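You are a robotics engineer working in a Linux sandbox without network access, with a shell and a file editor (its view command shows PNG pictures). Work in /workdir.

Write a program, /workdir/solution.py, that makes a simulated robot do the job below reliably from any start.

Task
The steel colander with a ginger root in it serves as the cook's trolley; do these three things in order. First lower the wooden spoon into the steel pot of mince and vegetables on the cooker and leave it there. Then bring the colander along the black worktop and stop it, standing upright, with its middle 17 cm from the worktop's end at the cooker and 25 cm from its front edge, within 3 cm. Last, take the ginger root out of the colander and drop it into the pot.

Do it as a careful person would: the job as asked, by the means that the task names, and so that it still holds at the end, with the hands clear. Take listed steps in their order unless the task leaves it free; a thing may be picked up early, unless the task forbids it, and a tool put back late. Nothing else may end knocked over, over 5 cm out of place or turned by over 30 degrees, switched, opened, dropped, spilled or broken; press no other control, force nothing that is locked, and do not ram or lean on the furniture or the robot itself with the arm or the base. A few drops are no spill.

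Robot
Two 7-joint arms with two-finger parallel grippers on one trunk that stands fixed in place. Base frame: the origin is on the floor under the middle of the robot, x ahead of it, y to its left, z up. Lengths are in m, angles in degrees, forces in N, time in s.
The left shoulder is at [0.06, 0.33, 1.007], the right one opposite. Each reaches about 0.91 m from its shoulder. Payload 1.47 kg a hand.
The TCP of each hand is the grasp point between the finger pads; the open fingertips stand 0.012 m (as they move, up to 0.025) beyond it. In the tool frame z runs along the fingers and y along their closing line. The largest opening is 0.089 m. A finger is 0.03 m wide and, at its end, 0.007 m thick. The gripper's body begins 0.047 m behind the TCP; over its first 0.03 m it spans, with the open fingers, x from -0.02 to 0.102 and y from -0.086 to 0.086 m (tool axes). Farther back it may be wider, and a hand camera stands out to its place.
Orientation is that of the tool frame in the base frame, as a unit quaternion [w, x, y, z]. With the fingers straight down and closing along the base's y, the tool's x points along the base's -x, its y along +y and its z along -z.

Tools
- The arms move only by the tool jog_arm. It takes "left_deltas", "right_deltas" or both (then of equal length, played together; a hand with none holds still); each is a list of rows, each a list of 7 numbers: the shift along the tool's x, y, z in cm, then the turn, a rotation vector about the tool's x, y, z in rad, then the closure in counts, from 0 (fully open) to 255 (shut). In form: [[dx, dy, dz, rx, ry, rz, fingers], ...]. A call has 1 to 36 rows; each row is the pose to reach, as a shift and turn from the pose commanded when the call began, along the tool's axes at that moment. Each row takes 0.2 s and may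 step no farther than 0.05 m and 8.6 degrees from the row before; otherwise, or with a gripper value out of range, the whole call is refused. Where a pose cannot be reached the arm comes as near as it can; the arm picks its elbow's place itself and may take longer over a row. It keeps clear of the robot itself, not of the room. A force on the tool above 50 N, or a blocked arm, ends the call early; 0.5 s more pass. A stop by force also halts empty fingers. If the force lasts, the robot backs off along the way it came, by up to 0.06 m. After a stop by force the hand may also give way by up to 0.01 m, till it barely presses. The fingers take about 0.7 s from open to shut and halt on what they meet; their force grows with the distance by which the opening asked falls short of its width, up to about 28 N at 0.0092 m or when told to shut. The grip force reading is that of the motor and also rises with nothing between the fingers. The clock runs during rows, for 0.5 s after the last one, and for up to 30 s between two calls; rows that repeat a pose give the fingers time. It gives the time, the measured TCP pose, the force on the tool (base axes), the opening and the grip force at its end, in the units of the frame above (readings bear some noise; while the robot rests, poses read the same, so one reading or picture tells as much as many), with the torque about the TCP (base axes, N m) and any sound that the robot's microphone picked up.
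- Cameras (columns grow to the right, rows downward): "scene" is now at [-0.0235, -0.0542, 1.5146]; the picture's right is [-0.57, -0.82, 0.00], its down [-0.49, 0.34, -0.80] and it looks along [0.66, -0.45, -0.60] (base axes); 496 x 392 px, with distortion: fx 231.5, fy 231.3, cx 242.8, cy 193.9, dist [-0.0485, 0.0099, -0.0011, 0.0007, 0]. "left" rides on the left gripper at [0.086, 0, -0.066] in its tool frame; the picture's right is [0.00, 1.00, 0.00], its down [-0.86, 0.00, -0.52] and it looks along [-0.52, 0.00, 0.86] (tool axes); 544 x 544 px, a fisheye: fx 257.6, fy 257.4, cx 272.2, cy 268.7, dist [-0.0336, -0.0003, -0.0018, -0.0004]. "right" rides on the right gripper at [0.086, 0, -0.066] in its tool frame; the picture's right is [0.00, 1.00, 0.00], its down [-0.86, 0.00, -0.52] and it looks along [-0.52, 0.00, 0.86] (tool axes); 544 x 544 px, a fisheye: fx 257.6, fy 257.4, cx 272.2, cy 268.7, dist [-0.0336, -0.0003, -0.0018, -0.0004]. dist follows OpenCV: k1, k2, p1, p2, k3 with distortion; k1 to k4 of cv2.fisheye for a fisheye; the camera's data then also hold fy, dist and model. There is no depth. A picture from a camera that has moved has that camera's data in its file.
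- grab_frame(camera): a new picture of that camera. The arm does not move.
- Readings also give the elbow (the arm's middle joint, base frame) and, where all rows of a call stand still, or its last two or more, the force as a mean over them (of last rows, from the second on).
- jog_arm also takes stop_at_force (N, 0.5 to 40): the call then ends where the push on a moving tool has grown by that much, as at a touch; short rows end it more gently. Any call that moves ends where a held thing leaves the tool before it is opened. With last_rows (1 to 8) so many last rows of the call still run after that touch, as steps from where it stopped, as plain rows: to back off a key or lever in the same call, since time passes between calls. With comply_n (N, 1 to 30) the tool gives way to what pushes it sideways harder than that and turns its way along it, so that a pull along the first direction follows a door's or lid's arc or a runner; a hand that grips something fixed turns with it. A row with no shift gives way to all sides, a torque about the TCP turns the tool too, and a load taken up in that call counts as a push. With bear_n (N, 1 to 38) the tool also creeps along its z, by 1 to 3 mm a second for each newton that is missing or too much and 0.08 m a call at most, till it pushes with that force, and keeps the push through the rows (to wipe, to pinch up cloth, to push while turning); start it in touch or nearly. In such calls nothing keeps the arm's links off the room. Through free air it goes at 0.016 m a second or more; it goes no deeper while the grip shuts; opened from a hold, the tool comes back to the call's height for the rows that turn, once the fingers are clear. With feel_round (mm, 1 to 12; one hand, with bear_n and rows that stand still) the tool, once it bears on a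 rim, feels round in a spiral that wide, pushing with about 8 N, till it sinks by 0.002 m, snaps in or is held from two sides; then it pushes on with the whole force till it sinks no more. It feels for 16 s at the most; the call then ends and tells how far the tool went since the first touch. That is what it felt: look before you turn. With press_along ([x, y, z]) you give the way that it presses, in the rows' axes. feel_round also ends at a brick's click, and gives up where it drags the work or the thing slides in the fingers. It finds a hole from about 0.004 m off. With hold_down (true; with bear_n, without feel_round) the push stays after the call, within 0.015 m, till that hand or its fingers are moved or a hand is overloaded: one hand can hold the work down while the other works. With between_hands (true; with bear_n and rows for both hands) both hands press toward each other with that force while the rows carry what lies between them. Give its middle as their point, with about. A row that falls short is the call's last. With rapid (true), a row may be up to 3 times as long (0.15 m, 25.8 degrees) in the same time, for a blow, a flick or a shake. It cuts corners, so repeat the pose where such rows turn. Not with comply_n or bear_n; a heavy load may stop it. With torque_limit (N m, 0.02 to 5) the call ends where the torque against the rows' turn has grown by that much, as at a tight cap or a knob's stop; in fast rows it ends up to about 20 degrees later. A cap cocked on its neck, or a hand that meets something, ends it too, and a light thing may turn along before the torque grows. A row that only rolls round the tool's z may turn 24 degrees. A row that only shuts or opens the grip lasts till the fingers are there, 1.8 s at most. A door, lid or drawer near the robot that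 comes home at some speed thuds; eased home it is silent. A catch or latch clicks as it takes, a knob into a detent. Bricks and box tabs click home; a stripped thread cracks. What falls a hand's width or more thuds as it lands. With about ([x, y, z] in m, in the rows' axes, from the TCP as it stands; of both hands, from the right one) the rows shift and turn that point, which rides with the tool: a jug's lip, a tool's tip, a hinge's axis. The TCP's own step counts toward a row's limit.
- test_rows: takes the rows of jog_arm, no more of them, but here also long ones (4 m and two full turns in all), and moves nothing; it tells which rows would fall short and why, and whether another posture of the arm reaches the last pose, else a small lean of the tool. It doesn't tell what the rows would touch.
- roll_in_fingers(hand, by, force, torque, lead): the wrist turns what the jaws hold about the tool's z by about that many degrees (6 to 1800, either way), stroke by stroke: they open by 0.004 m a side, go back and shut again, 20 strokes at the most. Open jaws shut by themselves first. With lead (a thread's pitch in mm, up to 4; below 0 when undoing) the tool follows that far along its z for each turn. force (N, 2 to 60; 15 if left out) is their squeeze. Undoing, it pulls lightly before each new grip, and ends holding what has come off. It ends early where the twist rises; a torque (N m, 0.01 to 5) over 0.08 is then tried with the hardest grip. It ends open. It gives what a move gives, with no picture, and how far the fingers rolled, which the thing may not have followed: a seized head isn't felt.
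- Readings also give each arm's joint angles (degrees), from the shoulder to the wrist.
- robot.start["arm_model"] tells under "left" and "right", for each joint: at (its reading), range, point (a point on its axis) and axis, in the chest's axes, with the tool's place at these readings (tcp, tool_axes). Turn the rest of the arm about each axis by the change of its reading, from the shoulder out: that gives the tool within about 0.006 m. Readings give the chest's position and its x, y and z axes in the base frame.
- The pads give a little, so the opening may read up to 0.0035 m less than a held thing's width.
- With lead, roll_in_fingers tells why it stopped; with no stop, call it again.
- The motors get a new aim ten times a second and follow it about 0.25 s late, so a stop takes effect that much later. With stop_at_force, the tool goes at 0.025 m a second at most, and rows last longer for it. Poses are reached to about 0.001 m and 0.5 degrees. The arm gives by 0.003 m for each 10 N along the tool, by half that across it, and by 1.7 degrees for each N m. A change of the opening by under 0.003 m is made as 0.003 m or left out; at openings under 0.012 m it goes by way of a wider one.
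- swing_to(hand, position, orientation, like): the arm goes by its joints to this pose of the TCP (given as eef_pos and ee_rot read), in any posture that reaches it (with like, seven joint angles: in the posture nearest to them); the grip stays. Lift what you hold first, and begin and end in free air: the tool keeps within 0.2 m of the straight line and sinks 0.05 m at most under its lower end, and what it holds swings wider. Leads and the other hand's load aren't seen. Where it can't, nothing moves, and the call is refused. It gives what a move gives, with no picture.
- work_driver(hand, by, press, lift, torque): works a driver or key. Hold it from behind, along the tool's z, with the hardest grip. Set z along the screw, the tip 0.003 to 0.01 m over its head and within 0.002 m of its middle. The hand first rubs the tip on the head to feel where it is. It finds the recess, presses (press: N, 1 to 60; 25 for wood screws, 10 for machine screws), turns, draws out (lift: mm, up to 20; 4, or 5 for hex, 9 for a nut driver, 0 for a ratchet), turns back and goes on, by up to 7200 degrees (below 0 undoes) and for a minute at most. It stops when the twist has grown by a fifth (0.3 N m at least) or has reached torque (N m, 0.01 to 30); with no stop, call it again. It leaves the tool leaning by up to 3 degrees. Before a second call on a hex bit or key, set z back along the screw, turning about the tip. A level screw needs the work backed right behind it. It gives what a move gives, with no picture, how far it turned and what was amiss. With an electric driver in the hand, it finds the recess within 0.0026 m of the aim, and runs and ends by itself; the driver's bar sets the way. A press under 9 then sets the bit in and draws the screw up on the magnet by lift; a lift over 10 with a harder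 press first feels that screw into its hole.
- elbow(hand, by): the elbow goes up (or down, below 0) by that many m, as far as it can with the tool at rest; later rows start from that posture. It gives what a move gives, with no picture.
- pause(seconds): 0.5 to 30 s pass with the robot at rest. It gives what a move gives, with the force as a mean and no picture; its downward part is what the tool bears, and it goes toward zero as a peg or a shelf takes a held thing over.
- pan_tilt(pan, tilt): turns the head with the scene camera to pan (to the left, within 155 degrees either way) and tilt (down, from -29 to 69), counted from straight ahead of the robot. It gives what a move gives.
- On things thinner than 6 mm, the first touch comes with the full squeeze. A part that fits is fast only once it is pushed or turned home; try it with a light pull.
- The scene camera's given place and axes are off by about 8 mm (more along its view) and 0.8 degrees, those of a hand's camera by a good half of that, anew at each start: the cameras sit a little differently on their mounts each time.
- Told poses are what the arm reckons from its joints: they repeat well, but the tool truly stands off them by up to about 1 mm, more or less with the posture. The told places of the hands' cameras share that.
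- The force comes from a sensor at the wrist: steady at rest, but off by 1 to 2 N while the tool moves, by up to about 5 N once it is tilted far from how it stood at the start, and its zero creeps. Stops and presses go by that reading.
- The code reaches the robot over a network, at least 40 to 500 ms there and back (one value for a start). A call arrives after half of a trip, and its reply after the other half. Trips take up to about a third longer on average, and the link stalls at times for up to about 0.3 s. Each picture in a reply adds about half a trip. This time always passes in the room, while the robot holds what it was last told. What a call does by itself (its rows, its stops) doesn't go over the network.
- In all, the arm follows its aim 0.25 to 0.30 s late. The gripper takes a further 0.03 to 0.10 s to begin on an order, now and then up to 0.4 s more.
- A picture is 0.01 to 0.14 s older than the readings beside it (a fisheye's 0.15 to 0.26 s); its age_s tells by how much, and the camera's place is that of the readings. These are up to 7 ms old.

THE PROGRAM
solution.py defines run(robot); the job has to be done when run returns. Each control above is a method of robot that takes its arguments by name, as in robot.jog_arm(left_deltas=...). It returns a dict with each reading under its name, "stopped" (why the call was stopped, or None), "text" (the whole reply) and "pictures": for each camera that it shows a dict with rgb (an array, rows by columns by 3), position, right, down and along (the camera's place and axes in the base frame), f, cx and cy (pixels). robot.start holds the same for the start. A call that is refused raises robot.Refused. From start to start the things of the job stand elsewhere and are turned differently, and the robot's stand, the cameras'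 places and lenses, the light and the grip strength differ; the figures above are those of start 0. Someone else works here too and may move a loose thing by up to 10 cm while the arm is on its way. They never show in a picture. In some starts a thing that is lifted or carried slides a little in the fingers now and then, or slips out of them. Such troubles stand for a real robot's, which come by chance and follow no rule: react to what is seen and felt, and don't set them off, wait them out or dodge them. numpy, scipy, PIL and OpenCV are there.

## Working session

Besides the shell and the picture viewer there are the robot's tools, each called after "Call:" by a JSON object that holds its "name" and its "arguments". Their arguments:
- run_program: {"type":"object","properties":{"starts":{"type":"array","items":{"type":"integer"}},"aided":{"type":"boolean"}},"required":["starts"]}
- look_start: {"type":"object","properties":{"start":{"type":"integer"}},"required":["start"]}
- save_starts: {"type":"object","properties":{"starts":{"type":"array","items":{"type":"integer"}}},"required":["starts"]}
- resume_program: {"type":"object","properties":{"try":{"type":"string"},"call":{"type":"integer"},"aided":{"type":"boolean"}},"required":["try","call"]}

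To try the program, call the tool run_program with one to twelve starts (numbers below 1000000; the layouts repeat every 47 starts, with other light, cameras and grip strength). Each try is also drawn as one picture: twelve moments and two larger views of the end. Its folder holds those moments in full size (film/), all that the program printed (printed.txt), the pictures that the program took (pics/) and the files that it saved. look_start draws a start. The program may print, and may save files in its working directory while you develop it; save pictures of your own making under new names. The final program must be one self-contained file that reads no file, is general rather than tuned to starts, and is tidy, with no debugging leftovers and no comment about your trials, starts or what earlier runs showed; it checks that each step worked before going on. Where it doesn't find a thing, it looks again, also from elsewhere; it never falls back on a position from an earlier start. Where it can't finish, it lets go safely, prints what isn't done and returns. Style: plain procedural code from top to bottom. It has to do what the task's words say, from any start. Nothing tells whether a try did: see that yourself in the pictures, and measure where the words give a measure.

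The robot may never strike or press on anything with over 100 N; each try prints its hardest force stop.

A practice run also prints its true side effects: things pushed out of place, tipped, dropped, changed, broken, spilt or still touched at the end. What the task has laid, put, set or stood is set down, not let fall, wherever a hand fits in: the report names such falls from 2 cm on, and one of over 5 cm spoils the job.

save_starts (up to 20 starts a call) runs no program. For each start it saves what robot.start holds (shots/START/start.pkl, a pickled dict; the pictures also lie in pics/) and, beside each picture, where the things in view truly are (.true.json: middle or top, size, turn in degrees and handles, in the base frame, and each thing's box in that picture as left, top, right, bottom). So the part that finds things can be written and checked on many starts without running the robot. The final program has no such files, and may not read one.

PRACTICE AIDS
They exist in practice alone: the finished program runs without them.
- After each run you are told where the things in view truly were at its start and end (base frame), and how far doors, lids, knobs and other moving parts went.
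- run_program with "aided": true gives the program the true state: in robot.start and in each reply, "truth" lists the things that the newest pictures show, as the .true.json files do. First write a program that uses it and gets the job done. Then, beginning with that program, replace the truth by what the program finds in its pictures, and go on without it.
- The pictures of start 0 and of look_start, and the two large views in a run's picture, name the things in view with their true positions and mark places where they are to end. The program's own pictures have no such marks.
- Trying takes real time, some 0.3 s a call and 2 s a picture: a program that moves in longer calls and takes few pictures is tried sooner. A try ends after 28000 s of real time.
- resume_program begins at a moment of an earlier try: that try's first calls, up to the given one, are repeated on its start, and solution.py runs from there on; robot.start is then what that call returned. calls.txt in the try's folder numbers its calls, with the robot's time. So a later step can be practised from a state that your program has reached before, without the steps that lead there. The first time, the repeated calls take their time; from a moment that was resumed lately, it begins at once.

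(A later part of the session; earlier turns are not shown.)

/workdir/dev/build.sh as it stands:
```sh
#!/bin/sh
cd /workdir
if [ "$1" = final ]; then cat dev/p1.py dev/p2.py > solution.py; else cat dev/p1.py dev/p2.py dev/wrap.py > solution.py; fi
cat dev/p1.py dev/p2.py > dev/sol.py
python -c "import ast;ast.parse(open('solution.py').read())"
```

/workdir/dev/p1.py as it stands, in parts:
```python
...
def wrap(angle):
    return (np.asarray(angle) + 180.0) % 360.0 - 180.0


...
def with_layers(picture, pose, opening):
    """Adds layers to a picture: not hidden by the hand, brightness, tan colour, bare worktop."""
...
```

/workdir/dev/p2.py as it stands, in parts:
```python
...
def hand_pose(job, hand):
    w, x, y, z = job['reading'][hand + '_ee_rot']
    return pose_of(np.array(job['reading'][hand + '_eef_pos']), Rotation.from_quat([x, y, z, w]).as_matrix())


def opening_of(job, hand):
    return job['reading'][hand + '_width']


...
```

```bash
cd /workdir; cat dev/p2.py
```

```text
# ---------------------------------------------------------------- free space

def on_worktop(job, points, margin):
    offset = points - job['corner']
    back, side = offset @ heading(job['square']), offset @ heading(job['square'] - 90)
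    return (back > margin) & (back < DEPTH - margin) & (side > margin)


def spoon_line(tip, angle, slope=0.0):
    return tip + np.linspace(0, SPOON_LENGTH, 65)[:, None] * turned(angle, slope, 0.0)[:, 0]


def clutter_heights(job, ground, pics):
    """Height of what stands on the worktop: air is wherever a camera saw bare top through it."""
    levels = np.arange(0.008, 0.3, 0.016)
    points = ground + levels[:, None, None, None] * UP
    covered, free = np.zeros(points.shape[:-1], bool), np.zeros(points.shape[:-1], bool)
    for pic in pics:
        seen = (sample(pic, 'seen', points) > 0.99) & (points[..., 2] < pic['position'][2] - 0.04)
        covered |= seen
        free |= seen & (sample(pic, 'bare', points) > 0.99)
    solid = covered & ~free
    standing = solid & (np.cumsum(solid, 0) > 0.75 * np.arange(1, len(levels) + 1)[:, None, None])
    heights = ndimage.grey_opening((standing * (levels[:, None, None] + 0.008)).max(0), 2)
    return TOP + heights * on_worktop(job, ground, 0.02)


def free_space(job, centre, half, pics=(), ignore=None, with_colander=True):
    """Distances to the things around centre, leaving out what stands at the points to ignore."""
    step = 0.005
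    ground = plane_points(at_height(centre, TOP), half, step)
    heights = clutter_heights(job, ground, pics) if pics else ground[..., 2].copy()
    for point in [] if ignore is None else ignore:
        heights[norm((ground - point)[..., :2]) < 0.017] = TOP
    offset = (ground - job['colander']) * [1, 1, 0]
    radius = norm(offset)
    handles = (radius < 0.152) & (np.abs(offset @ heading(job['handles'] + 90)) < 0.038)
    heights[(radius < COLANDER_RADIUS + 0.015) | ndimage.binary_dilation(handles, iterations=3)] = TOP
    if with_colander:
        heights[handles] = RIM
        bowl = radius < COLANDER_RADIUS + 0.002
        heights[bowl] = np.interp(radius[bowl], *COLANDER_WALL, left=TOP)
    radius = norm((ground - job['pot'])[..., :2])
    heights[radius < POT_RADIUS + 0.035] = RIM - 0.018
    heights[radius < POT_RADIUS] = RIM
    heights[radius < POT_RADIUS - 0.012] = FOOD
    if job['spoon in pot'] is not None:
        for point, width in zip(spoon_line(*job['spoon in pot']),
                                np.interp(np.linspace(0, SPOON_LENGTH, 65), *SPOON_HALF_WIDTH)):
            under = norm((ground - point)[..., :2]) < width + 0.002
            heights[under] = np.maximum(heights[under], point[2] + SPOON_HALF_THICK)
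    heights[(ground - job['corner']) @ heading(job['square']) > DEPTH + 0.01] = 2.0
    levels = TOP + np.arange(70) * step
    solid = (heights[..., None] >= levels) & (heights[..., None] > TOP + 0.004)
    solid[0, 0, 0] = True
    distance = ndimage.distance_transform_edt(~solid, step) - ndimage.distance_transform_edt(solid, step)
    return {'origin': ground[0, 0], 'step': step, 'distance': distance - step / 2}


def distances(space, points):
    index = (points - space['origin']) / space['step']
    values = ndimage.map_coordinates(space['distance'], index.reshape(-1, 3).T, order=1, cval=0.1)
    return values.reshape(points.shape[:-1])


def clearance(space, poses, outline):
    """Least distance between an outline that rides with the tool and the things around it."""
    points = poses[:, None, :3] + np.einsum('nij,mj->nmi', tool_axes(poses), outline)
    above_top = points[:, outline[:, 2] < -0.035, 2].min(1) - TOP
    return np.minimum(distances(space, points).min(1), above_top)


def cheapest(cost, space, poses, outline, wanted=0.025):
    """Index and cost of the best pose once nearness to things is counted; None if none fits."""
    best, least = None, np.inf
    order = np.argsort(cost)
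    for start in range(0, len(order), 200):
        batch = order[start:start + 200]
        if not cost[batch[0]] < least:
            break
        gap = clearance(space, poses[batch], outline)
        total = np.where(gap > 0.001, cost[batch] + 6 * ramp(-gap, -wanted, 0.0) ** 2, np.inf)
        if total.min() < least:
            best, least = batch[total.argmin()], total.min()
    return best, least


# ---------------------------------------------------------------- moving

def hand_pose(job, hand):
    w, x, y, z = job['reading'][hand + '_ee_rot']
    return pose_of(np.array(job['reading'][hand + '_eef_pos']), Rotation.from_quat([x, y, z, w]).as_matrix())


def opening_of(job, hand):
    return job['reading'][hand + '_width']


def closure(job, hand):
    return int(round(255 * (1 - job['opening'][hand] / OPEN)))


def rows_through(job, hand, poses):
    now = hand_pose(job, hand)
    axes = tool_axes(now)
    shifts = 100 * (poses[:, :3] - now[:3]) @ axes
    turns = Rotation.from_matrix(axes.T @ tool_axes(poses)).as_rotvec()
    return {hand + '_deltas': [[*map(float, row), closure(job, hand)] for row in np.hstack([shifts, turns])]}


def line_to(job, hand, target, step):
    """Poses on the way to target, eased at both ends, turning the way the last joint has room for."""
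    start, end = hand_pose(job, hand), np.array(target, float)
    model = job['robot'].start['arm_model'][hand]
    wound = -np.sign(np.dot(model['axis'][6], model['tool_axes'][2])) * job['reading'][hand + '_joint angles'][6]
    start[3] = bearing(start[:3] - SHOULDER[hand]) + wound + wrap(twist(hand, start) - wound)
    end[3] = bearing(end[:3] - SHOULDER[hand]) + twist(hand, end)
    count = int(np.ceil(max(norm((end - start)[:3]) / step, np.abs(end - start)[3:].sum() / 7.5))) + 2
    ticks = np.arange(1, count + 1)
    speed = np.minimum(np.minimum(ticks, ticks[::-1]) / 2.5, 1.0)
    poses = start + (np.cumsum(speed) / speed.sum())[:, None] * (end - start)
    return np.array([within_reach(hand, pose) for pose in poses])


def is_at(job, hand, pose, distance=0.008, angle=4.0):
    now = hand_pose(job, hand)
    turn = Rotation.from_matrix(tool_axes(now).T @ tool_axes(pose)).magnitude()
    return norm((now - pose)[:3]) < distance and np.degrees(turn) < angle


def move(job, hand, target, step=0.035, touch=None):
    """Goes straight to target; with touch (N) slowly and only as far as a touch. True if it got there."""
    poses = line_to(job, hand, target, step)
    options = {} if touch is None else {'stop_at_force': touch}
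    for part in np.array_split(poses, int(np.ceil(len(poses) / 22))):
        job['reading'] = job['robot'].jog_arm(**rows_through(job, hand, part), **options)
        if job['reading']['stopped']:
            return False
    return is_at(job, hand, poses[-1])


def set_fingers(job, hand, opening):
    job['opening'][hand] = min(opening, OPEN)
    job['reading'] = job['robot'].jog_arm(**{hand + '_deltas': [[0, 0, 0, 0, 0, 0, closure(job, hand)]] * 2})


def rise(job, hand, z):
    now = hand_pose(job, hand)
    return now[2] > z - 0.005 or move(job, hand, shifted(now, (z - now[2]) * UP), 0.03)


def park(job, hand):
    rest = np.array([0.35, 1.12 * SHOULDER[hand][1], 1.3, 0.0, LOOK_DOWN, 0.0])
    job['opening'][hand] = OPEN
    if not is_at(job, hand, rest, 0.03, 10):
        rise(job, hand, RIM + 0.12)
        move(job, hand, rest, 0.045)


def travel(job, hand, target, opening):
    """Takes the empty hand over everything to target, with the other arm out of the way."""
    park(job, OTHER[hand])
    job['opening'][hand] = opening
    safe = RIM + 0.09
    if norm((hand_pose(job, hand) - target)[:2]) > 0.05 or abs(wrap(hand_pose(job, hand)[3] - target[3])) > 20:
        rise(job, hand, safe)
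        if target[2] < safe:
            move(job, hand, shifted(target, (safe - target[2]) * UP), 0.045)
    return move(job, hand, target, 0.045)


def lower(job, hand, target, touch=3.0):
    """Feels straight down to target; returns how far above it something stopped the hand."""
    move(job, hand, target, 0.01, touch)
    return hand_pose(job, hand)[2] - target[2]


# ---------------------------------------------------------------- looking

def take_picture(job, hand):
    job['reading'] = job['robot'].grab_frame(camera=hand)
    pic = with_layers(job['reading']['pictures'][hand], hand_pose(job, hand), opening_of(job, hand))
    job['pics'].append(pic)
    return pic


def look_at(job, point, height, hand=None):
    """A picture from straight above point, or as near to that as the arm gets."""
    hand = hand or min(SHOULDER, key=lambda side: norm(point - SHOULDER[side]))
    yaw = bearing(point - SHOULDER[hand])
    distance = max(norm((point - SHOULDER[hand])[:2]) - 0.04, 0.34)
    pose = np.array([*at_height(SHOULDER[hand] + distance * heading(yaw), height), yaw, LOOK_DOWN, 0.0])
    travel(job, hand, within_reach(hand, shifted(pose, -tool_axes(pose) @ CAMERA_IN_TOOL)), OPEN)
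    return take_picture(job, hand)


def lookouts(first):
    """Places to look at: the likely one, then around it, then all along the kitchen."""
    around = [] if first is None else [first] + [first + 0.12 * heading(a) for a in (180, 90, 270, 0)]
    return around + [np.array([0.5, y, TOP]) for y in (-0.6, -0.3, 0.0, 0.3, 0.6)]


def locate_pot(job, hand=None):
    for place in lookouts(job['pot']):
        pot, score = find_pot(look_at(job, place, RIM + 0.29, hand))
        if score > 0.35:
            job['pot'] = pot
            return True
    return False


def note_colander(job, pic, near=None):
    colander, score = find_colander(pic, near)
    if score > 0.45:
        job['colander'], job['handles'] = colander, find_handles(pic, colander)
    return score > 0.45


def locate_colander(job, hand=None):
    return any(note_colander(job, look_at(job, place, RIM + 0.28, hand)) for place in lookouts(job['colander']))


def survey(job):
    """Finds the pot, the colander and the worktop's edges. True if all were found."""
    for hand in SHOULDER:
        park(job, hand)
    pics = [take_picture(job, hand) for hand in SHOULDER]
    job['pot'] = max((find_pot(pic) for pic in pics), key=lambda fit: fit[1])[0]
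    job['colander'] = max((find_colander(pic) for pic in pics), key=lambda fit: fit[1])[0]
    if not (locate_pot(job) and locate_colander(job)):
        return False
    for place in [None] + lookouts(job['colander'] + [0.0, 0.2, 0.0]):
        if place is not None:
            look_at(job, place, TOP + 0.45)
        worktop = find_worktop(job['pics'], job['colander'])
        if worktop is not None:
            job['corner'], job['square'] = worktop
            return True
    return False


def worktop_point(job, from_front, from_end):
    return job['corner'] + from_front * heading(job['square']) + from_end * heading(job['square'] - 90)


# ---------------------------------------------------------------- the spoon

def resting_spoon(pot, angle, aside):
    """Tip and slope of the spoon with its bowl on the food and its handle, toward angle, on the rim."""
    inward, outward = np.sqrt(0.09 ** 2 - aside ** 2), np.sqrt(0.131 ** 2 - aside ** 2)
    tip = at_height(pot, FOOD) - inward[:, None] * heading(angle) + aside[:, None] * heading(angle + 90)
    return tip, np.degrees(np.arctan2(RIM + SPOON_HALF_THICK - FOOD, inward + outward))


def carrying(held, tip, axes):
    """Poses of the tool that put the held spoon's tip and axes there."""
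    tool = axes @ held['axes'].T
    return pose_of(tip - tool @ held['tip'], tool)


def plan_lowering(job, hand, held, space):
    """The way of the held spoon into the pot: level over it, tipped in, and at rest."""
    angle, roll, aside = combinations(np.arange(0.0, 360.0, 10.0), np.arange(-30.0, 31.0, 10.0), [-0.025, 0.0, 0.025])
    tip, slope = resting_spoon(job['pot'], angle, aside)
    rest = carrying(held, tip, turned(angle, slope + 2.0, roll))
    over = carrying(held, tip + 0.01 * heading(angle) + (RIM + 0.04 - FOOD) * UP, turned(angle, 0.0, roll))
    cost = strain(hand, shifted(rest, 0.04 * UP)) + 0.3 * strain(hand, over) + (roll / 15) ** 2 + (aside / 0.035) ** 2
    cost += 0.3 * (wrap(rest[:, 3] - held['yaw']) / 120) ** 2
    handle_end = held['tip'] + SPOON_LENGTH * held['axes'][:, 0]
    cost[distances(space, rest[:, :3] + tool_axes(rest) @ handle_end) < 0.015] = np.inf
    best, least = cheapest(cost, space, rest, hand_points(0.032), 0.018)
    if best is None:
        return None
    return {'cost': least, 'over': over[best], 'rest': rest[best], 'spoon': (tip[best], angle[best], slope[best])}


def spoon_grasp(spoon, station, flip, lean):
    """Pose that takes the lying spoon this far from its tip, with the pads' corners just off the top."""
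    tip, angle = spoon
    pose = np.array([0.0, 0.0, 0.0, angle + flip, lean, 0.0])
    axes = tool_axes(pose)
    corner = axes @ [-0.016 * np.sign(lean) * min(1.0, abs(lean) / 20), 0.0, fingertip(0.014)]
    lowest = fingertip(0.014) * np.cos(np.radians(lean)) + 0.016 * abs(np.sin(np.radians(lean)))
    pose[:3] = at_height(tip + station * heading(angle) - corner, tip[2] - SPOON_HALF_THICK + lowest + 0.0015)
    return pose


def held_by(pose, spoon):
    axes = tool_axes(pose)
    return {'tip': (spoon[0] - pose[:3]) @ axes, 'axes': axes.T @ turned(spoon[1], 0.0, 0.0), 'yaw': pose[3]}


def plan_spoon(job, spoon, pics):
    """The hand and grasp that best serve both taking the spoon and lowering it into the pot."""
    line = spoon_line(*spoon)
    around_spoon = free_space(job, line[40], 0.2, pics, line)
    around_pot = free_space(job, job['pot'], 0.3)
    grasps = list(zip(*combinations(np.arange(0.15, 0.29, 0.02), [0.0, 180.0], np.arange(-30.0, 31.0, 6.0))))
    poses = np.array([spoon_grasp(spoon, *grasp) for grasp in grasps])
    gap = clearance(around_spoon, poses, hand_points(0.05))
    options = []
    for hand in SHOULDER:
        for (station, flip, lean), pose, room, effort in zip(grasps, poses, gap, strain(hand, shifted(poses, 0.02 * UP))):
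            cost = effort + (lean / 18) ** 2 + ((station - 0.17) / 0.07) ** 2 + 6 * ramp(-room, -0.02, 0.0) ** 2
            if room > 0.001 and np.isfinite(cost):
                options.append((cost, hand, (station, flip, lean), pose))
    best, least = None, np.inf
    for cost, hand, grasp, pose in sorted(options, key=lambda option: option[0]):
        if cost > least:
            break
        lowering = plan_lowering(job, hand, held_by(pose, spoon), around_pot)
        if lowering is not None and cost + lowering['cost'] < least:
            best, least = (hand, grasp), cost + lowering['cost']
    return best


def holds_spoon(job, hand):
    return 0.007 < opening_of(job, hand) < 0.03


def locate_spoon(job, likely):
    for place in lookouts(likely):
        pic = look_at(job, place, TOP + 0.4)
        tip, angle, score = find_spoon(pic, TOP)
        middle = tip + SPOON_LENGTH / 2 * heading(angle)
        if score > 0.3 and norm((middle - place)[:2]) > 0.1:
            tip, angle, score = find_spoon(look_at(job, middle, TOP + 0.4), TOP, middle)
        if score > 0.4:
            note_colander(job, job['pics'][-1], job['colander'])
            return tip, angle
    return None


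def take_spoon(job, spoon):
    """Takes the spoon by its handle. Returns the hand and how the spoon sits in it, or None."""
    plan = plan_spoon(job, spoon, job['pics'][-3:])
    if plan is None:
        return None
    hand, grasp = plan
    pose = spoon_grasp(spoon, *grasp)
    travel(job, hand, within_reach(hand, shifted(pose, 0.08 * UP)), 0.05)
    tip, angle, score = find_spoon(take_picture(job, hand), TOP, pose[:3])
    angle = spoon[1] + wrap(2 * (angle - spoon[1])) / 2
    closer = spoon_grasp((tip, angle), *grasp)
    if score < 0.3 or norm((closer - pose)[:3]) > 0.025 or abs(closer[3] - pose[3]) > 10:
        return None
    move(job, hand, shifted(closer, 0.02 * UP))
    if lower(job, hand, shifted(closer, -0.006 * UP)) > 0.012:
        return None
    move(job, hand, shifted(hand_pose(job, hand), 0.002 * UP))
    set_fingers(job, hand, 0.0)
    if not holds_spoon(job, hand):
        set_fingers(job, hand, 0.05)
        return None
    return hand, held_by(hand_pose(job, hand), (tip, angle))


def lower_spoon(job, hand, held):
    """Carries the spoon to the pot and sets it down in it. False if it was lost or found no room."""
    lowering = plan_lowering(job, hand, held, free_space(job, job['pot'], 0.3))
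    take_picture(job, hand)
    lifted = shifted(hand_pose(job, hand), (lowering['over'][2] - hand_pose(job, hand)[2]) * UP)
    turning_place = at_height(worktop_point(job, 0.36, 0.08), lifted[2])
    for target in (lifted, np.r_[turning_place, lowering['over'][3:]], lowering['over']):
        move(job, hand, target, 0.03)
        take_picture(job, hand)
        if not holds_spoon(job, hand):
            return False
    move(job, hand, shifted(lowering['rest'], 0.025 * UP), 0.015)
    take_picture(job, hand)
    lower(job, hand, shifted(lowering['rest'], -0.025 * UP), 2.5)
    take_picture(job, hand)
    set_fingers(job, hand, 0.032)
    move(job, hand, shifted(lowering['rest'], 0.04 * UP), 0.015)
    move(job, hand, lowering['over'] + [0, 0, 0.03, 0, 0, 0])
    job['spoon in pot'] = lowering['spoon']
    return True


def spoon_into_pot(job):
    tip, angle, score = max((find_spoon(pic, TOP) for pic in job['pics']), key=lambda fit: fit[2])
    likely = tip + SPOON_LENGTH / 2 * heading(angle) if score > 0.3 else worktop_point(job, 0.3, 0.1)
    for _ in range(4):
        spoon = locate_spoon(job, likely)
        if spoon is None:
            return False
        likely = spoon_line(*spoon)[32]
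        taken = take_spoon(job, spoon)
        if taken is not None and lower_spoon(job, *taken):
            locate_pot(job, taken[0])
            return True
    return False


# ---------------------------------------------------------------- the colander

def colander_outline(job):
    """Outer outline of the colander about the point of the top under its middle."""
    rings = [(COLANDER_FOOT, 0.004), (0.08, 0.04), (0.1, 0.065), (COLANDER_RADIUS, 0.12)]
    handles = [0.148 * heading(job['handles'] + angle) + 0.12 * UP for angle in (-12, 12, 168, 192)]
    return np.vstack([radius * heading(np.arange(0.0, 360.0, 15.0)) + z * UP for radius, z in rings] + handles)


def crowding(job, space, places, ginger):
    """How close the colander would come to other things at these places."""
    gap = distances(space, places[..., None, :] + colander_outline(job)).min(-1)
    if ginger is not None:
        gap = np.minimum(gap, norm((places - ginger)[..., :2]) - COLANDER_FOOT - 0.04)
    return np.maximum(0.02 - gap, 0.0) / 0.02


def slide_costs(job, space, start, ends, ginger):
    way = start[..., None, :] + np.linspace(0.05, 1, 12)[:, None] * (ends - start)[..., None, :]
    return norm(ends - start) * (1 + 10 * crowding(job, space, way, ginger).mean(-1))


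def plan_slide(job, goal, ginger):
    """Places to slide the colander through: to goal, or with none to where it leaves the ginger free."""
    start = at_height(job['colander'], TOP)
    space = free_space(job, start, 0.42, job['pics'][-4:], with_colander=False)
    places = plane_points(start, 0.28, 0.02).reshape(-1, 3)
    places = places[on_worktop(job, places, COLANDER_FOOT + 0.04)]
    cost = slide_costs(job, space, start, places, ginger)
    if goal is not None:
        cost += slide_costs(job, space, places, goal, ginger)
        direct = slide_costs(job, space, start, goal, ginger) < cost.min() + 0.03
        return [goal] if direct else [places[cost.argmin()], goal]
    cost += crowding(job, space, places, None) + 4 * np.maximum(0.245 - norm((places - ginger)[:, :2]), 0.0)
    return [places[cost.argmin()]]


def rim_grasp(middle, angle, flip):
    angle = np.asarray(angle)
    position = at_height(middle, RIM + fingertip(0.012) - 0.017) + (COLANDER_RADIUS - 0.005) * heading(angle)
    return np.concatenate([position, np.stack([angle + flip, 0 * angle, 0 * angle], -1)], -1)


def slide_colander(job, way):
    """Takes the colander by its rim and slides it over the worktop through these places."""
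    angle, flip = combinations(np.arange(0.0, 360.0, 10.0), [-90.0, 90.0])
    space = free_space(job, job['colander'], 0.3, job['pics'][-4:], with_colander=False)
    options = []
    for hand in SHOULDER:
        cost = sum(strain(hand, shifted(rim_grasp(place, angle, flip), 0.02 * UP)) for place in [job['colander']] + way)
        cost[np.abs(wrap(2 * (angle - job['handles']))) < 2 * 38] = np.inf
        cost += 0.2 * np.abs(wrap(angle - bearing(way[-1] - job['colander']))) / 90
        options.append((*cheapest(cost, space, rim_grasp(job['colander'], angle, flip), hand_points(0.05), 0.04), hand))
    best, _, hand = min(options, key=lambda option: option[1])
    if best is None:
        return
    planned = job['colander']
    travel(job, hand, shifted(rim_grasp(planned, angle[best], flip[best]), 0.09 * UP), 0.05)
    if not note_colander(job, take_picture(job, hand), planned) or norm(job['colander'] - planned) > 0.02:
        return
    pose = rim_grasp(job['colander'], angle[best], flip[best])
    move(job, hand, shifted(pose, 0.03 * UP))
    if lower(job, hand, pose) < 0.005:
        set_fingers(job, hand, 0.0)
        for place in way:
            if opening_of(job, hand) < 0.003 or not move(job, hand, rim_grasp(place, angle[best], flip[best]), 0.012, 15.0):
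                break
        set_fingers(job, hand, 0.045)
    rise(job, hand, pose[2] + 0.07)


def colander_to_goal(job):
    goal = worktop_point(job, GOAL_FROM_FRONT, GOAL_FROM_END)
    for _ in range(5):
        if norm((job['colander'] - goal)[:2]) < 0.012:
            return True
        slide_colander(job, plan_slide(job, goal, None))
        if not locate_colander(job):
            return False
    return norm((job['colander'] - goal)[:2]) < 0.02


# ---------------------------------------------------------------- the ginger

def ginger_in_colander(job, pic):
    return find_ginger(pic, COLANDER_FLOOR, job['colander'], 0.06)


def ginger_grasps(shape, level):
    """Poses that pinch the ginger where its outline faces both pads, with widths and costs."""
    yaw, lean = combinations(np.arange(0.0, 360.0, 5.0), np.arange(-12.0, 31.0, 6.0))
    closing, along = heading(yaw + 90), heading(yaw)
    reach = shape @ closing.T
    sides = []
    for depth in (reach.max(0) - reach, reach - reach.min(0)):
        touching = (depth < 0.0015).astype(float)
        sides.append(touching.T @ shape / touching.sum(0)[:, None])
    width, middle = np.ptp(reach, axis=0), (sides[0] + sides[1]) / 2
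    skew = np.abs(((sides[0] - sides[1]) * along).sum(1))
    off_centre = np.abs(((middle - shape.mean(0)) * along).sum(1))
    tip, tilt = fingertip(np.minimum(width, OPEN)), np.radians(lean)
    height = level + 0.003 + tip * np.cos(tilt) + 0.016 * np.abs(np.sin(tilt))
    position = middle - ((height - middle[:, 2]) * np.tan(tilt))[:, None] * along
    poses = np.column_stack([position[:, :2], height, yaw, lean, 0 * yaw])
    cost = (skew / 0.012) ** 2 + (off_centre / 0.012) ** 2 + 3 * ramp(width, 0.064, 0.078) ** 2 + (lean / 25) ** 2
    return poses, width, np.where((width < 0.078) & (skew < 0.024), cost, np.inf)


def plan_ginger(job, shape, level, destination, hands=tuple(SHOULDER)):
    """The hand and pose that take the ginger clear of everything else, or None."""
    pics = job['pics'][-4:] if level == TOP else ()
    space = free_space(job, shape.mean(0), 0.22, pics, shape[::25])
    poses, _, cost = ginger_grasps(shape, level)
    options = [(*cheapest(cost + strain(hand, shifted(poses, 0.03 * UP)) + 20 * max(norm(destination - SHOULDER[hand]) - 0.7, 0),
                          space, poses, hand_points(OPEN)), hand) for hand in hands]
    best, _, hand = min(options, key=lambda option: option[1])
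    return None if best is None else (hand, poses[best])


def holds_ginger(job, hand):
    return 0.015 < opening_of(job, hand) < 0.085


def take_ginger(job, shape, level, destination):
    """Takes the ginger and lifts it over the rims. Returns the hand and the outline in it, or None."""
    plan = plan_ginger(job, shape, level, destination)
    if plan is None:
        return None
    hand, pose = plan
    travel(job, hand, within_reach(hand, shifted(pose, (RIM + 0.05 - pose[2]) * UP)), OPEN)
    closer = find_ginger(take_picture(job, hand), level, shape.mean(0), 0.02)
    if closer is None:
        return None
    shift = closer.mean(0) - shape.mean(0)
    pose, shape = shifted(pose, shift), shape + shift
    move(job, hand, shifted(pose, (RIM + 0.03 - pose[2]) * UP))
    move(job, hand, shifted(pose, 0.035 * UP), 0.02)
    take_picture(job, hand)
    if lower(job, hand, pose) > 0.008:
        rise(job, hand, RIM + 0.06)
        return None
    set_fingers(job, hand, 0.0)
    take_picture(job, hand)
    held = {'outline': (shape[::25] - pose[:3]) @ tool_axes(pose), 'pose': pose, 'height': pose[2] - level}
    if holds_ginger(job, hand):
        rise(job, hand, RIM + 0.06)
    take_picture(job, hand)
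    if not holds_ginger(job, hand):
        set_fingers(job, hand, OPEN)
        return None
    return hand, held


def poses_holding(held, middles, yaw, lean):
    """Poses of the tool that put the held ginger's middle at these points."""
    poses = np.column_stack([middles, yaw, lean, 0 * yaw])
    return shifted(poses, -tool_axes(poses) @ held['outline'].mean(0))


def set_in_colander(job, hand, held):
    yaw, lean = combinations(np.arange(0.0, 360.0, 10.0), np.arange(-6.0, 31.0, 3.0))
    middles = np.tile(at_height(job['colander'], COLANDER_FLOOR + GINGER_HEIGHT / 2), (len(yaw), 1))
    poses = poses_holding(held, middles, yaw, lean)
    cost = strain(hand, shifted(poses, 0.12 * UP)) + ((lean - held['pose'][4]) / 10) ** 2
    cost += 0.3 * (wrap(yaw - held['pose'][3]) / 90) ** 2
    best, _ = cheapest(cost, free_space(job, job['colander'], 0.22), poses, hand_points(OPEN), 0.018)
    if best is None:
        return
    pose = poses[best]
    move(job, hand, shifted(pose, (RIM + 0.06 - pose[2]) * UP), 0.03)
    take_picture(job, hand)
    if holds_ginger(job, hand):
        move(job, hand, shifted(pose, 0.025 * UP), 0.02)
        lower(job, hand, shifted(pose, -0.015 * UP), 2.5)
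    set_fingers(job, hand, OPEN)
    rise(job, hand, RIM + 0.06)


def load_colander(job):
    """Makes sure that the ginger lies in the colander, putting it in if it lies on the worktop."""
    ginger = None
    for _ in range(6):
        if not locate_colander(job):
            return False
        if ginger_in_colander(job, job['pics'][-1]) is not None:
            return True
        if ginger is None:
            ginger = job['colander'] + 0.09 * heading(job['square'])
        if norm((ginger - job['colander'])[:2]) < 0.21:
            slide_colander(job, plan_slide(job, None, ginger))
            continue
        look_at(job, ginger + 0.1 * heading(bearing(job['colander'] - ginger) + 90), TOP + 0.32)
        shape = find_ginger(look_at(job, ginger, TOP + 0.28), TOP, ginger, 0.25)
        if shape is None:
            return False
        ginger = shape.mean(0)
        taken = take_ginger(job, shape, TOP, job['colander'])
        if taken is not None:
            set_in_colander(job, *taken)
    return False


def drop_in_pot(job, hand, held):
    x, y, z, yaw, lean = combinations(*[np.arange(-0.075, 0.076, 0.015)] * 2, np.arange(0.035, 0.12, 0.02),
                                      np.arange(-60.0, 61.0, 20.0), np.arange(0.0, 46.0, 9.0))
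    middles = at_height(job['pot'], FOOD) + np.column_stack([x, y, z])
    poses = poses_holding(held, middles, yaw + bearing(job['pot'] - SHOULDER[hand]), lean)
    beside_spoon = norm((middles[:, None] - spoon_line(*job['spoon in pot'])[::4])[..., :2]).min(1)
    cost = strain(hand, shifted(poses, (RIM + 0.06 - poses[:, 2:3]) * UP)) + (z / 0.06) ** 2 + (lean / 40) ** 2
    cost += 6 * ramp(-beside_spoon, -0.065, -0.02) ** 2
    cost[np.hypot(x, y) > 0.077] = np.inf
    outline = np.vstack([hand_points(OPEN), held['outline']])
    best, _ = cheapest(cost, free_space(job, job['pot'], 0.3), poses, outline, 0.02)
    if best is None:
        return
    pose = poses[best]
    over = shifted(pose, (RIM + 0.06 - pose[2]) * UP)
    move(job, hand, over, 0.03)
    take_picture(job, hand)
    if holds_ginger(job, hand):
        lower(job, hand, pose)
    set_fingers(job, hand, OPEN)
    move(job, hand, over, 0.025)


def ginger_into_pot(job):
    for _ in range(4):
        shape = ginger_in_colander(job, job['pics'][-1])
        if shape is None:
            return False
        taken = take_ginger(job, shape, COLANDER_FLOOR, job['pot'])
        if taken is not None:
            drop_in_pot(job, *taken)
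            locate_pot(job, taken[0])
            return True
        locate_colander(job)
    return False


# ---------------------------------------------------------------- the job

def run(robot):
    job = {'robot': robot, 'reading': robot.start, 'opening': {'left': OPEN, 'right': OPEN}, 'pics': [],
           'pot': None, 'colander': None, 'spoon in pot': None}
    steps = [('finding the pot, the colander and the worktop', survey),
             ('lowering the spoon into the pot', spoon_into_pot),
             ('having the ginger in the colander', load_colander),
             ('bringing the colander to its place', colander_to_goal),
             ('dropping the ginger into the pot', ginger_into_pot)]
    while steps and steps[0][1](job):
        print('Done:', steps.pop(0)[0])
    for name, _ in steps:
        print('Not done:', name)
    for hand in SHOULDER:
        park(job, hand)
```

```bash
cd /workdir; cat dev/wrap.py; cat dev/lib.py; cat dev/sheet.py; cat dev/t1.py; cat dev/t2.py
```

```text
# ================================================================ DEV WRAPPER
import sys as _sys, pickle as _pickle, time as _time
_run = run
_JOB = {}
def _short(v):
    if isinstance(v, np.ndarray):
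        return str(np.round(v, 3).tolist()) if v.size <= 6 else 'arr%s mean %s' % (v.shape, np.round(v.mean(0), 3).tolist() if v.ndim == 2 else '')
    if isinstance(v, (tuple, list)): return '(' + ', '.join(_short(x) for x in v) + ')'
    if isinstance(v, dict): return '{' + ', '.join('%s: %s' % (k, _short(x)) for k, x in v.items()) + '}'
    if isinstance(v, (float, np.floating)): return '%.3f' % v
    return str(v)
def _trace(name):
    f = globals().get(name)
    if f is None: return
    def g(*a, **k):
        t = _time.process_time(); r = f(*a, **k)
        print('  >', name, _short(r), '(%.1fs)' % (_time.process_time() - t))
        return r
    globals()[name] = g
for _n in ('find_pot find_colander find_handles find_spoon find_ginger find_worktop plan_spoon plan_slide plan_ginger '
           'take_spoon lower_spoon take_ginger lower spoon_in_hand find_spoon_in_pot ginger_in_pot glimpse_ginger').split():
    _trace(_n)
class _Spy:
    def __init__(s, r):
        s.r = r; s.start = r.start; s.Refused = r.Refused; s.last = {}; s.n = 0; s.meta = []
    def __getattr__(s, name):
        f = getattr(s.r, name)
        def g(**k):
            s.n += 1
            who = '<'.join(_sys._getframe(i).f_code.co_name for i in (1, 2, 3)).replace('<g', '')
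            try: q = f(**k)
            except s.r.Refused as e:
                print('#%d REFUSED %s %s' % (s.n, who, e)); raise
            if name == 'test_rows':
                print('#%d test %s' % (s.n, q['text'][:300])); return q
            h = 'left' if 'left_deltas' in k or k.get('hand') == 'left' or k.get('camera') == 'left' else 'right'
            p = hand_pose({'reading': q}, h)
            if name == 'grab_frame':
                s.meta.append(dict(n=s.n, who=who, hand=h, pose=p, width=q[h + '_width'], truth=q.get('truth'), pos=np.array(q['pictures'][k['camera']]['position'])))
                _pickle.dump(s.meta, open('meta.pkl', 'wb'))
                print('#%d PIC %d %s %s' % (s.n, len(s.meta) - 1, k['camera'], who))
            else:
                print('#%d t%.0f %s %s %s %s J%s el%.2f F%s w%.4f %s' % (s.n, q['t'], who, h[0], np.round(p[:3], 3).tolist(), np.round(p[3:]).astype(int).tolist(),
                      np.round(q[h + '_joint angles']).astype(int).tolist(), q[h + '_elbow'][2], q[h + '_ft_force'], q[h + '_width'], ('STOP ' + q['stopped'][:150]) if q['stopped'] else ''))
                for l in q['text'].split('\n'):
                    if not l.startswith(('t:', 'left', 'right', 'chest', 'head', 'stopped')): print('     TEXT', l[:200])
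            for t in q.get('truth') or []:
                if t['name'] in ('wooden spoon', 'steel pot', 'colander', 'ginger root'):
                    v = (t['centre'], t['yaw'], t['tilt'], t['foot_top_z'])
                    if s.last.get(t['name']) != v: print('     TRUE', t['name'], *v)
                    s.last[t['name']] = v
            return q
        return g
_move = move
def move(job, hand, target, *a, **k):
    ok = _move(job, hand, target, *a, **k)
    if not ok and not job['reading']['stopped']: print('     SHORT of', _short(np.array(target)))
    return ok
def run(robot):
    _run(_Spy(robot))
import json,pickle,numpy as np,cv2
def load(path):
    p=json.load(open(path+'.json'))
    for k in ('position','right','down','along','dist'): p[k]=np.array(p[k],float)
    p['rgb']=cv2.imread(path+'.png')[:,:,::-1].copy()
    return p
def start(s): return pickle.load(open(f'/workdir/shots/{s}/start.pkl','rb'))
def truth(s):
    T={}
    for c in ('scene','left','right'):
        for t in json.load(open(f'/workdir/shots/{s}/pics/000_{c}.true.json'))['things']:
            T.setdefault(t['name'],t)
    return T
def project(p,P):
    P=np.asarray(P,float)
    d=P-p['position']
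    x,y,z=d@p['right'],d@p['down'],d@p['along']
    k=p['dist']
    if p['model']=='fisheye':
        r=np.hypot(x,y)+1e-12; t=np.arctan2(r,z); t2=t*t
        td=t*(1+t2*(k[0]+t2*(k[1]+t2*(k[2]+t2*k[3]))))
        u,v=x/r*td,y/r*td
    else:
        z=np.maximum(z,1e-3); a,b=x/z,y/z; r2=np.minimum(a*a+b*b,4)
        s=1+r2*(k[0]+r2*(k[1]+r2*k[4]))
        u=a*s+2*k[2]*a*b+k[3]*(r2+2*a*a); v=b*s+k[2]*(r2+2*b*b)+2*k[3]*a*b
    return np.stack([p['cx']+p['f']*u,p['cy']+p['fy']*v],-1)
def ortho(p,z,x0,x1,y0,y1,res=0.002):
    xs=np.arange(x1,x0,-res); ys=np.arange(y1,y0,-res)
    X,Y=np.meshgrid(xs,ys,indexing='ij')
    uv=project(p,np.stack([X,Y,np.full_like(X,z)],-1)).astype(np.float32)
    return cv2.remap(p['rgb'],uv[...,0],uv[...,1],cv2.INTER_CUBIC)
def save(n,im): cv2.imwrite('/workdir/dev/'+n+'.png',np.ascontiguousarray(im[:,:,::-1]))
def grid(ims,n):
    ims=list(ims)
    while len(ims)%n: ims.append(np.zeros_like(ims[0]))
    return np.vstack([np.hstack(ims[i:i+n]) for i in range(0,len(ims),n)])
def plane(p,o,u,v,ur,vr,res,gamma=0.7,step=.02):
    a=np.arange(*ur,res); b=np.arange(vr[1],vr[0],-res)
    A,B=np.meshgrid(a,b)
    P=np.array(o)+A[...,None]*np.array(u)+B[...,None]*np.array(v)
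    uv=project(p,P).astype(np.float32)
    im=cv2.remap(p['rgb'],uv[...,0],uv[...,1],cv2.INTER_CUBIC)
    im=(255*(im/255.)**gamma).astype(np.uint8)
    for t in np.arange(np.ceil(ur[0]/step)*step,ur[1],step):
        x=min(im.shape[1]-1,int(round((t-ur[0])/res))); im[::6,x]=(255,0,0); cv2.putText(im,f'{t*100:.0f}',(x,12),0,0.35,(255,255,0),1)
    for t in np.arange(np.ceil(vr[0]/step)*step,vr[1],step):
        y=min(im.shape[0]-1,int(round((vr[1]-t)/res))); im[y,::6]=(255,0,0); cv2.putText(im,f'{t*100:.0f}',(0,y),0,0.35,(255,255,0),1)
    return im
import sys,glob,os
from lib import *
run=sys.argv[1]; n=int(sys.argv[2]); sc=float(sys.argv[3])
fs=sorted(glob.glob(f'/workdir/runs/{run}*/pics/*.png'))
if len(sys.argv)>4: fs=eval('fs['+sys.argv[4]+']') if ':' in sys.argv[4] else [fs[int(i)] for i in sys.argv[4].split(',')]
ims=[]
for f in fs:
    a=cv2.imread(f)[:,:,::-1]; b=np.zeros((544,544,3),np.uint8); b[:a.shape[0],:a.shape[1]]=a
    b=cv2.resize(b,None,fx=sc,fy=sc,interpolation=cv2.INTER_AREA if sc<1 else cv2.INTER_CUBIC)
    cv2.putText(b,os.path.basename(f)[:-4],(2,14),0,0.45,(255,255,0),1); ims.append(b)
save('v',grid(ims,n))
import sys,time
from lib import start,truth,save,grid,load
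from p1 import *
def rpose(r,h):
    w,x,y,z=r[h+'_ee_rot']; return pose_of(np.array(r[h+'_eef_pos']),Rotation.from_quat([x,y,z,w]).as_matrix())
for s in range(0,47):
    d=start(s);T=truth(s)
    pics={h:with_layers(d['pictures'][h],rpose(d,h),d[h+'_width']) for h in ('left','right')}
    o=f'{s:2d} ';t0=time.time()
    for h,p in pics.items():
        for n,f in (('steel pot',find_pot),('colander',find_colander)):
            c,sc=f(p)
            o+=f' {n[-3:]} '+('--------' if c is None else f'{norm((c-T[n]["centre"])[:2])*1000:3.0f} {sc:.2f}')
            if n=='colander': o+=' h'+('---' if c is None else f'{find_handles(p,c):3.0f}')
        tip,a,sc=find_spoon(p,TOP)
        m=tip+0.159*heading(a)
        o+=f' sp {norm((m-T["wooden spoon"]["centre"])[:2])*1000:3.0f} {wrap(a+180-T["wooden spoon"]["yaw"]):6.1f} {sc:.2f} |'
    K=np.array(T['colander']['centre']); t1=time.time()
    w=find_worktop(list(pics.values()),K)
    o+=' top '+('none' if w is None else f'{np.round((w[0]-K-[-.15,.33,0])[:2]*1000)} {w[1]}')
    print(o,f'{t1-t0:.1f} {time.time()-t1:.1f}',flush=True)
import time,sys
from lib import truth
from sol import *
for s in range(47):
    T=truth(s); K=np.array(T['colander']['centre'])
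    job={'pot':at_height(T['steel pot']['centre'],RIM),'colander':at_height(K,RIM),'handles':90.,'corner':at_height(K+[-.15,.33,0],TOP),'square':0.,'spoon in pot':None}
    a=T['wooden spoon']['yaw']+180; tip=np.array(T['wooden spoon']['centre'])-.159*heading(a)
    t=time.time(); p=plan_spoon(job,(tip,a),()); t=time.time()-t
    if p is None: print(s,'NONE'); continue
    h,g=p; pose=spoon_grasp((tip,a),*g); sp=free_space(job,job['pot'],.3); L=plan_lowering(job,h,held_by(pose,(tip,a)),sp)
    print(s,h,np.round(g,2),'pick d %.3f tw %.0f'%(stretch(h,pose),twist(h,pose)),'| D %.2f cost %.1f'%(norm((job['pot']-SHOULDER[h])[:2]),L['cost']),'az',L['spoon'][1],'rest',np.round(L['rest'],2),'d %.3f tw %.0f'%(stretch(h,L['rest']),twist(h,L['rest'])),'gap %.3f'%clearance(sp,L['rest'][None],hand_points(.032))[0],'%.1fs'%t)
```

Call:
{"name": "run_program", "arguments": {"starts": [0,2], "aided": true}}

```text
start 0: the program crashed; ended at 16 s after 5 calls; force stops 0; side effects: none; picture: runs/008_start0/film.png
truly, at the start (base frame, m): wooden spoon middle [0.355, -0.393, 0.926], turned 174.0 degrees; steel pot middle [0.704, -0.163, 0.991], turned -150.0 degrees; colander middle [0.33, -0.68, 0.982], turned -90.0 degrees; ginger root middle [0.42, -0.68, 0.934], turned -90.0 degrees; small burner cap middle [0.442, 0.117, 0.919], turned -90.0 degrees; medium burner cap middle [0.442, -0.169, 0.919], turned -90.0 degrees; oven temperature knob middle [0.273, 0.018, 0.828], turned to 0.0 degrees (shut 0.0, open 270.0); pan support middle [0.564, 0.116, 0.918], turned -90.0 degrees; pan support middle [0.565, -0.172, 0.918], turned -90.0 degrees; back left burner knob middle [0.273, 0.14, 0.828], turned to 0.0 degrees (shut 0.0, open 170.0); back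 right burner knob middle [0.273, -0.195, 0.828], turned to 0.0 degrees (shut 0.0, open 170.0)
truly, at the end (base frame, m): wooden spoon middle [0.355, -0.393, 0.926], turned 174.0 degrees; steel pot middle [0.704, -0.163, 0.991], turned -150.0 degrees; colander middle [0.33, -0.68, 0.982], turned -90.0 degrees; ginger root middle [0.42, -0.68, 0.934], turned -90.0 degrees; medium burner cap middle [0.442, -0.169, 0.919], turned -90.0 degrees
truly, parts that move: oven temperature knob turns from 0 (shut) to 270 (open) degrees: 0 at the start, 0 to 0 on the way, 0 at the end; back left burner knob turns from 0 (shut) to 170 (open) degrees: 0 at the start, 0 to 0 on the way, 0 at the end; back right burner knob turns from 0 (shut) to 170 (open) degrees: 0 at the start, 0 to 0 on the way, 0 at the end; front left burner knob turns from 0 (shut) to 170 (open) degrees: 0 at the start, 0 to 0 on the way, 0 at the end
#1 t4 g<move<move l [0.335, 0.182, 1.268] [-87, 16, 0] J[28, -26, -7, 93, 12, 106, -62] el1.29 F[0.3, 0.4, 0.1] w0.0888 
     TRUE wooden spoon [0.355, -0.393, 0.926] 174.0 0 [0.92, 0.932]
     TRUE steel pot [0.704, -0.163, 0.991] -150.0 0 [0.938, 1.045]
     TRUE colander [0.33, -0.68, 0.982] -90.0 0 [0.92, 1.045]
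     TRUE ginger root [0.42, -0.68, 0.934] -90.0 0 [0.92, 0.948]
#2 t8 g<move<move l [0.35, 0.369, 1.3] [0, 31, 0] J[-5, -45, -3, 109, 2, 86, -8] el1.25 F[0.1, 0.0, 0.1] w0.0888 
#3 t12 g<move<move r [0.305, -0.333, 1.297] [87, 16, 0] J[40, -33, -27, 86, 1, 119, -71] el1.28 F[0.1, 0.6, -0.9] w0.0888 
#4 t16 g<move<move r [0.35, -0.37, 1.3] [0, 31, 0] J[4, -46, -6, 109, -4, 86, -2] el1.25 F[-0.6, -1.7, -0.1] w0.0888 
Traceback (most recent call last):
  File "solution.py", line 1101, in run
    _run(_Spy(robot))
    ~~~~^^^^^^^^^^^^^
  File "solution.py", line 1034, in run
    while steps and steps[0][1](job):
                    ~~~~~~~~~~~^^^^^
  File "solution.py", line 617, in survey
    pics = [take_picture(job, hand) for hand in SHOULDER]
            ~~~~~~~~~~~~^^^^^^^^^^^
  File "solution.py", line 571, in take_picture
    job['reading'] = job['robot'].grab_frame(camera=hand)
                     ~~~~~~~~~~~~~~~~~~~~~~~^^^^^^^^^^^^^
  File "solution.py", line 1078, in g
    p = hand_pose({'reading': q}, h)
  File "solution.py", line 481, in hand_pose
    w, x, y, z = job['reading'][hand + '_ee_rot']
                 ~~~~~~~~~~~~~~^^^^^^^^^^^^^^^^^^
KeyError: 'left_ee_rot'

start 2: the program crashed; ended at 16 s after 5 calls; force stops 0; side effects: none; picture: runs/008_start2/film.png
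truly, at the start (base frame, m): wooden spoon middle [0.475, 0.191, 0.926], turned 174.0 degrees; steel pot middle [0.854, 0.437, 0.991], turned -150.0 degrees; colander middle [0.48, -0.08, 0.982], turned -90.0 degrees; black worktop top [0.69, -0.56, 0.92], turned -90.0 degrees; ginger root middle [0.57, -0.08, 0.934], turned -90.0 degrees; lid middle [0.655, -0.28, 1.187], turned -120.0 degrees; jar lid middle [0.655, -0.125, 1.02], turned -130.0 degrees; garlic paste jar middle [0.655, -0.125, 0.971], turned -130.0 degrees; sunflower oil bottle middle [0.655, -0.28, 1.056], turned -120.0 degrees; front right burner knob middle [0.423, 0.33, 0.828], turned to 0.0 degrees (shut 0.0, open 170.0)
truly, at the end (base frame, m): wooden spoon middle [0.475, 0.191, 0.926], turned 174.0 degrees; steel pot middle [0.854, 0.437, 0.991], turned -150.0 degrees; colander middle [0.48, -0.08, 0.982], turned -90.0 degrees; black worktop top [0.69, -0.56, 0.92], turned -90.0 degrees; ginger root middle [0.57, -0.08, 0.934], turned -90.0 degrees; lid middle [0.655, -0.28, 1.187], turned -120.0 degrees; sunflower oil bottle middle [0.655, -0.28, 1.056], turned -120.0 degrees; spice plate middle [0.48, -0.55, 0.933], turned -90.0 degrees
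truly, parts that move: front right burner knob turns from 0 (shut) to 170 (open) degrees: 0 at the start, 0 to 0 on the way, 0 at the end
#1 t4 g<move<move l [0.32, 0.319, 1.268] [-87, 16, 0] J[27, -32, -22, 93, 5, 114, -76] el1.28 F[0.1, -0.2, -0.1] w0.0887 
     TRUE wooden spoon [0.475, 0.191, 0.926] 174.0 0 [0.92, 0.932]
     TRUE steel pot [0.854, 0.437, 0.991] -150.0 0 [0.938, 1.045]
     TRUE colander [0.48, -0.08, 0.982] -90.0 0 [0.92, 1.045]
     TRUE ginger root [0.57, -0.08, 0.934] -90.0 0 [0.92, 0.948]
#2 t8 g<move<move l [0.35, 0.37, 1.301] [0, 31, 0] J[-6, -45, -3, 109, 3, 86, -8] el1.25 F[0.1, -0.1, -0.1] w0.0887 
#3 t12 g<move<move r [0.368, -0.216, 1.283] [87, 16, 0] J[12, -19, -3, 85, 16, 110, -72] el1.30 F[0.7, 0.8, 0.5] w0.0887 
#4 t15 g<move<move r [0.35, -0.37, 1.3] [0, 31, 0] J[-17, -45, 1, 109, 9, 86, -14] el1.25 F[-0.5, -0.8, 0.1] w0.0887 
Traceback (most recent call last):
  File "solution.py", line 1101, in run
    _run(_Spy(robot))
    ~~~~^^^^^^^^^^^^^
  File "solution.py", line 1034, in run
    while steps and steps[0][1](job):
                    ~~~~~~~~~~~^^^^^
  File "solution.py", line 617, in survey
    pics = [take_picture(job, hand) for hand in SHOULDER]
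            ~~~~~~~~~~~~^^^^^^^^^^^
  File "solution.py", line 571, in take_picture
    job['reading'] = job['robot'].grab_frame(camera=hand)
                     ~~~~~~~~~~~~~~~~~~~~~~~^^^^^^^^^^^^^
  File "solution.py", line 1078, in g
    p = hand_pose({'reading': q}, h)
  File "solution.py", line 481, in hand_pose
    w, x, y, z = job['reading'][hand + '_ee_rot']
                 ~~~~~~~~~~~~~~^^^^^^^^^^^^^^^^^^
KeyError: 'left_ee_rot'
```

```bash
cd /workdir; wc -l dev/p1.py dev/p2.py solution.py; python - <<'E'
s=open('dev/p2.py').read()
s=s.replace("""    job['reading'] = job['robot'].grab_frame(camera=hand)
    pic = with_layers(job['reading']['pictures'][hand], hand_pose(job, hand), opening_of(job, hand))
""","""    picture = job['robot'].grab_frame(camera=hand)['pictures'][hand]
    pic = with_layers(picture, hand_pose(job, hand), opening_of(job, hand))
""")
open('dev/p2.py','w').write(s)
s=open('dev/wrap.py').read()
s=s.replace("""            p = hand_pose({'reading': q}, h)
""","""            if name != 'grab_frame': s.q = q
            p = hand_pose({'reading': s.q}, h)
""").replace("width=q[h + '_width'], truth","width=s.q[h + '_width'], truth").replace("s.meta = []","s.meta = []; s.q = r.start")
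s=s.replace("""'<'.join(_sys._getframe(i).f_code.co_name for i in (1, 2, 3)).replace('<g', '')""","""_who()""")
s=s.replace("class _Spy:","""def _who():
    f, names = _sys._getframe(2), []
    while f and len(names) < 3:
        n = f.f_code.co_name
        if n not in ('g', 'move', 'take_picture') and not n.startswith('<'): names.append(n)
        f = f.f_back
    return '<'.join(names)
class _Spy:""")
open('dev/wrap.py','w').write(s)
E
sh dev/build.sh
```

```text
  388 dev/p1.py
  651 dev/p2.py
 1101 solution.py
 2140 total
```

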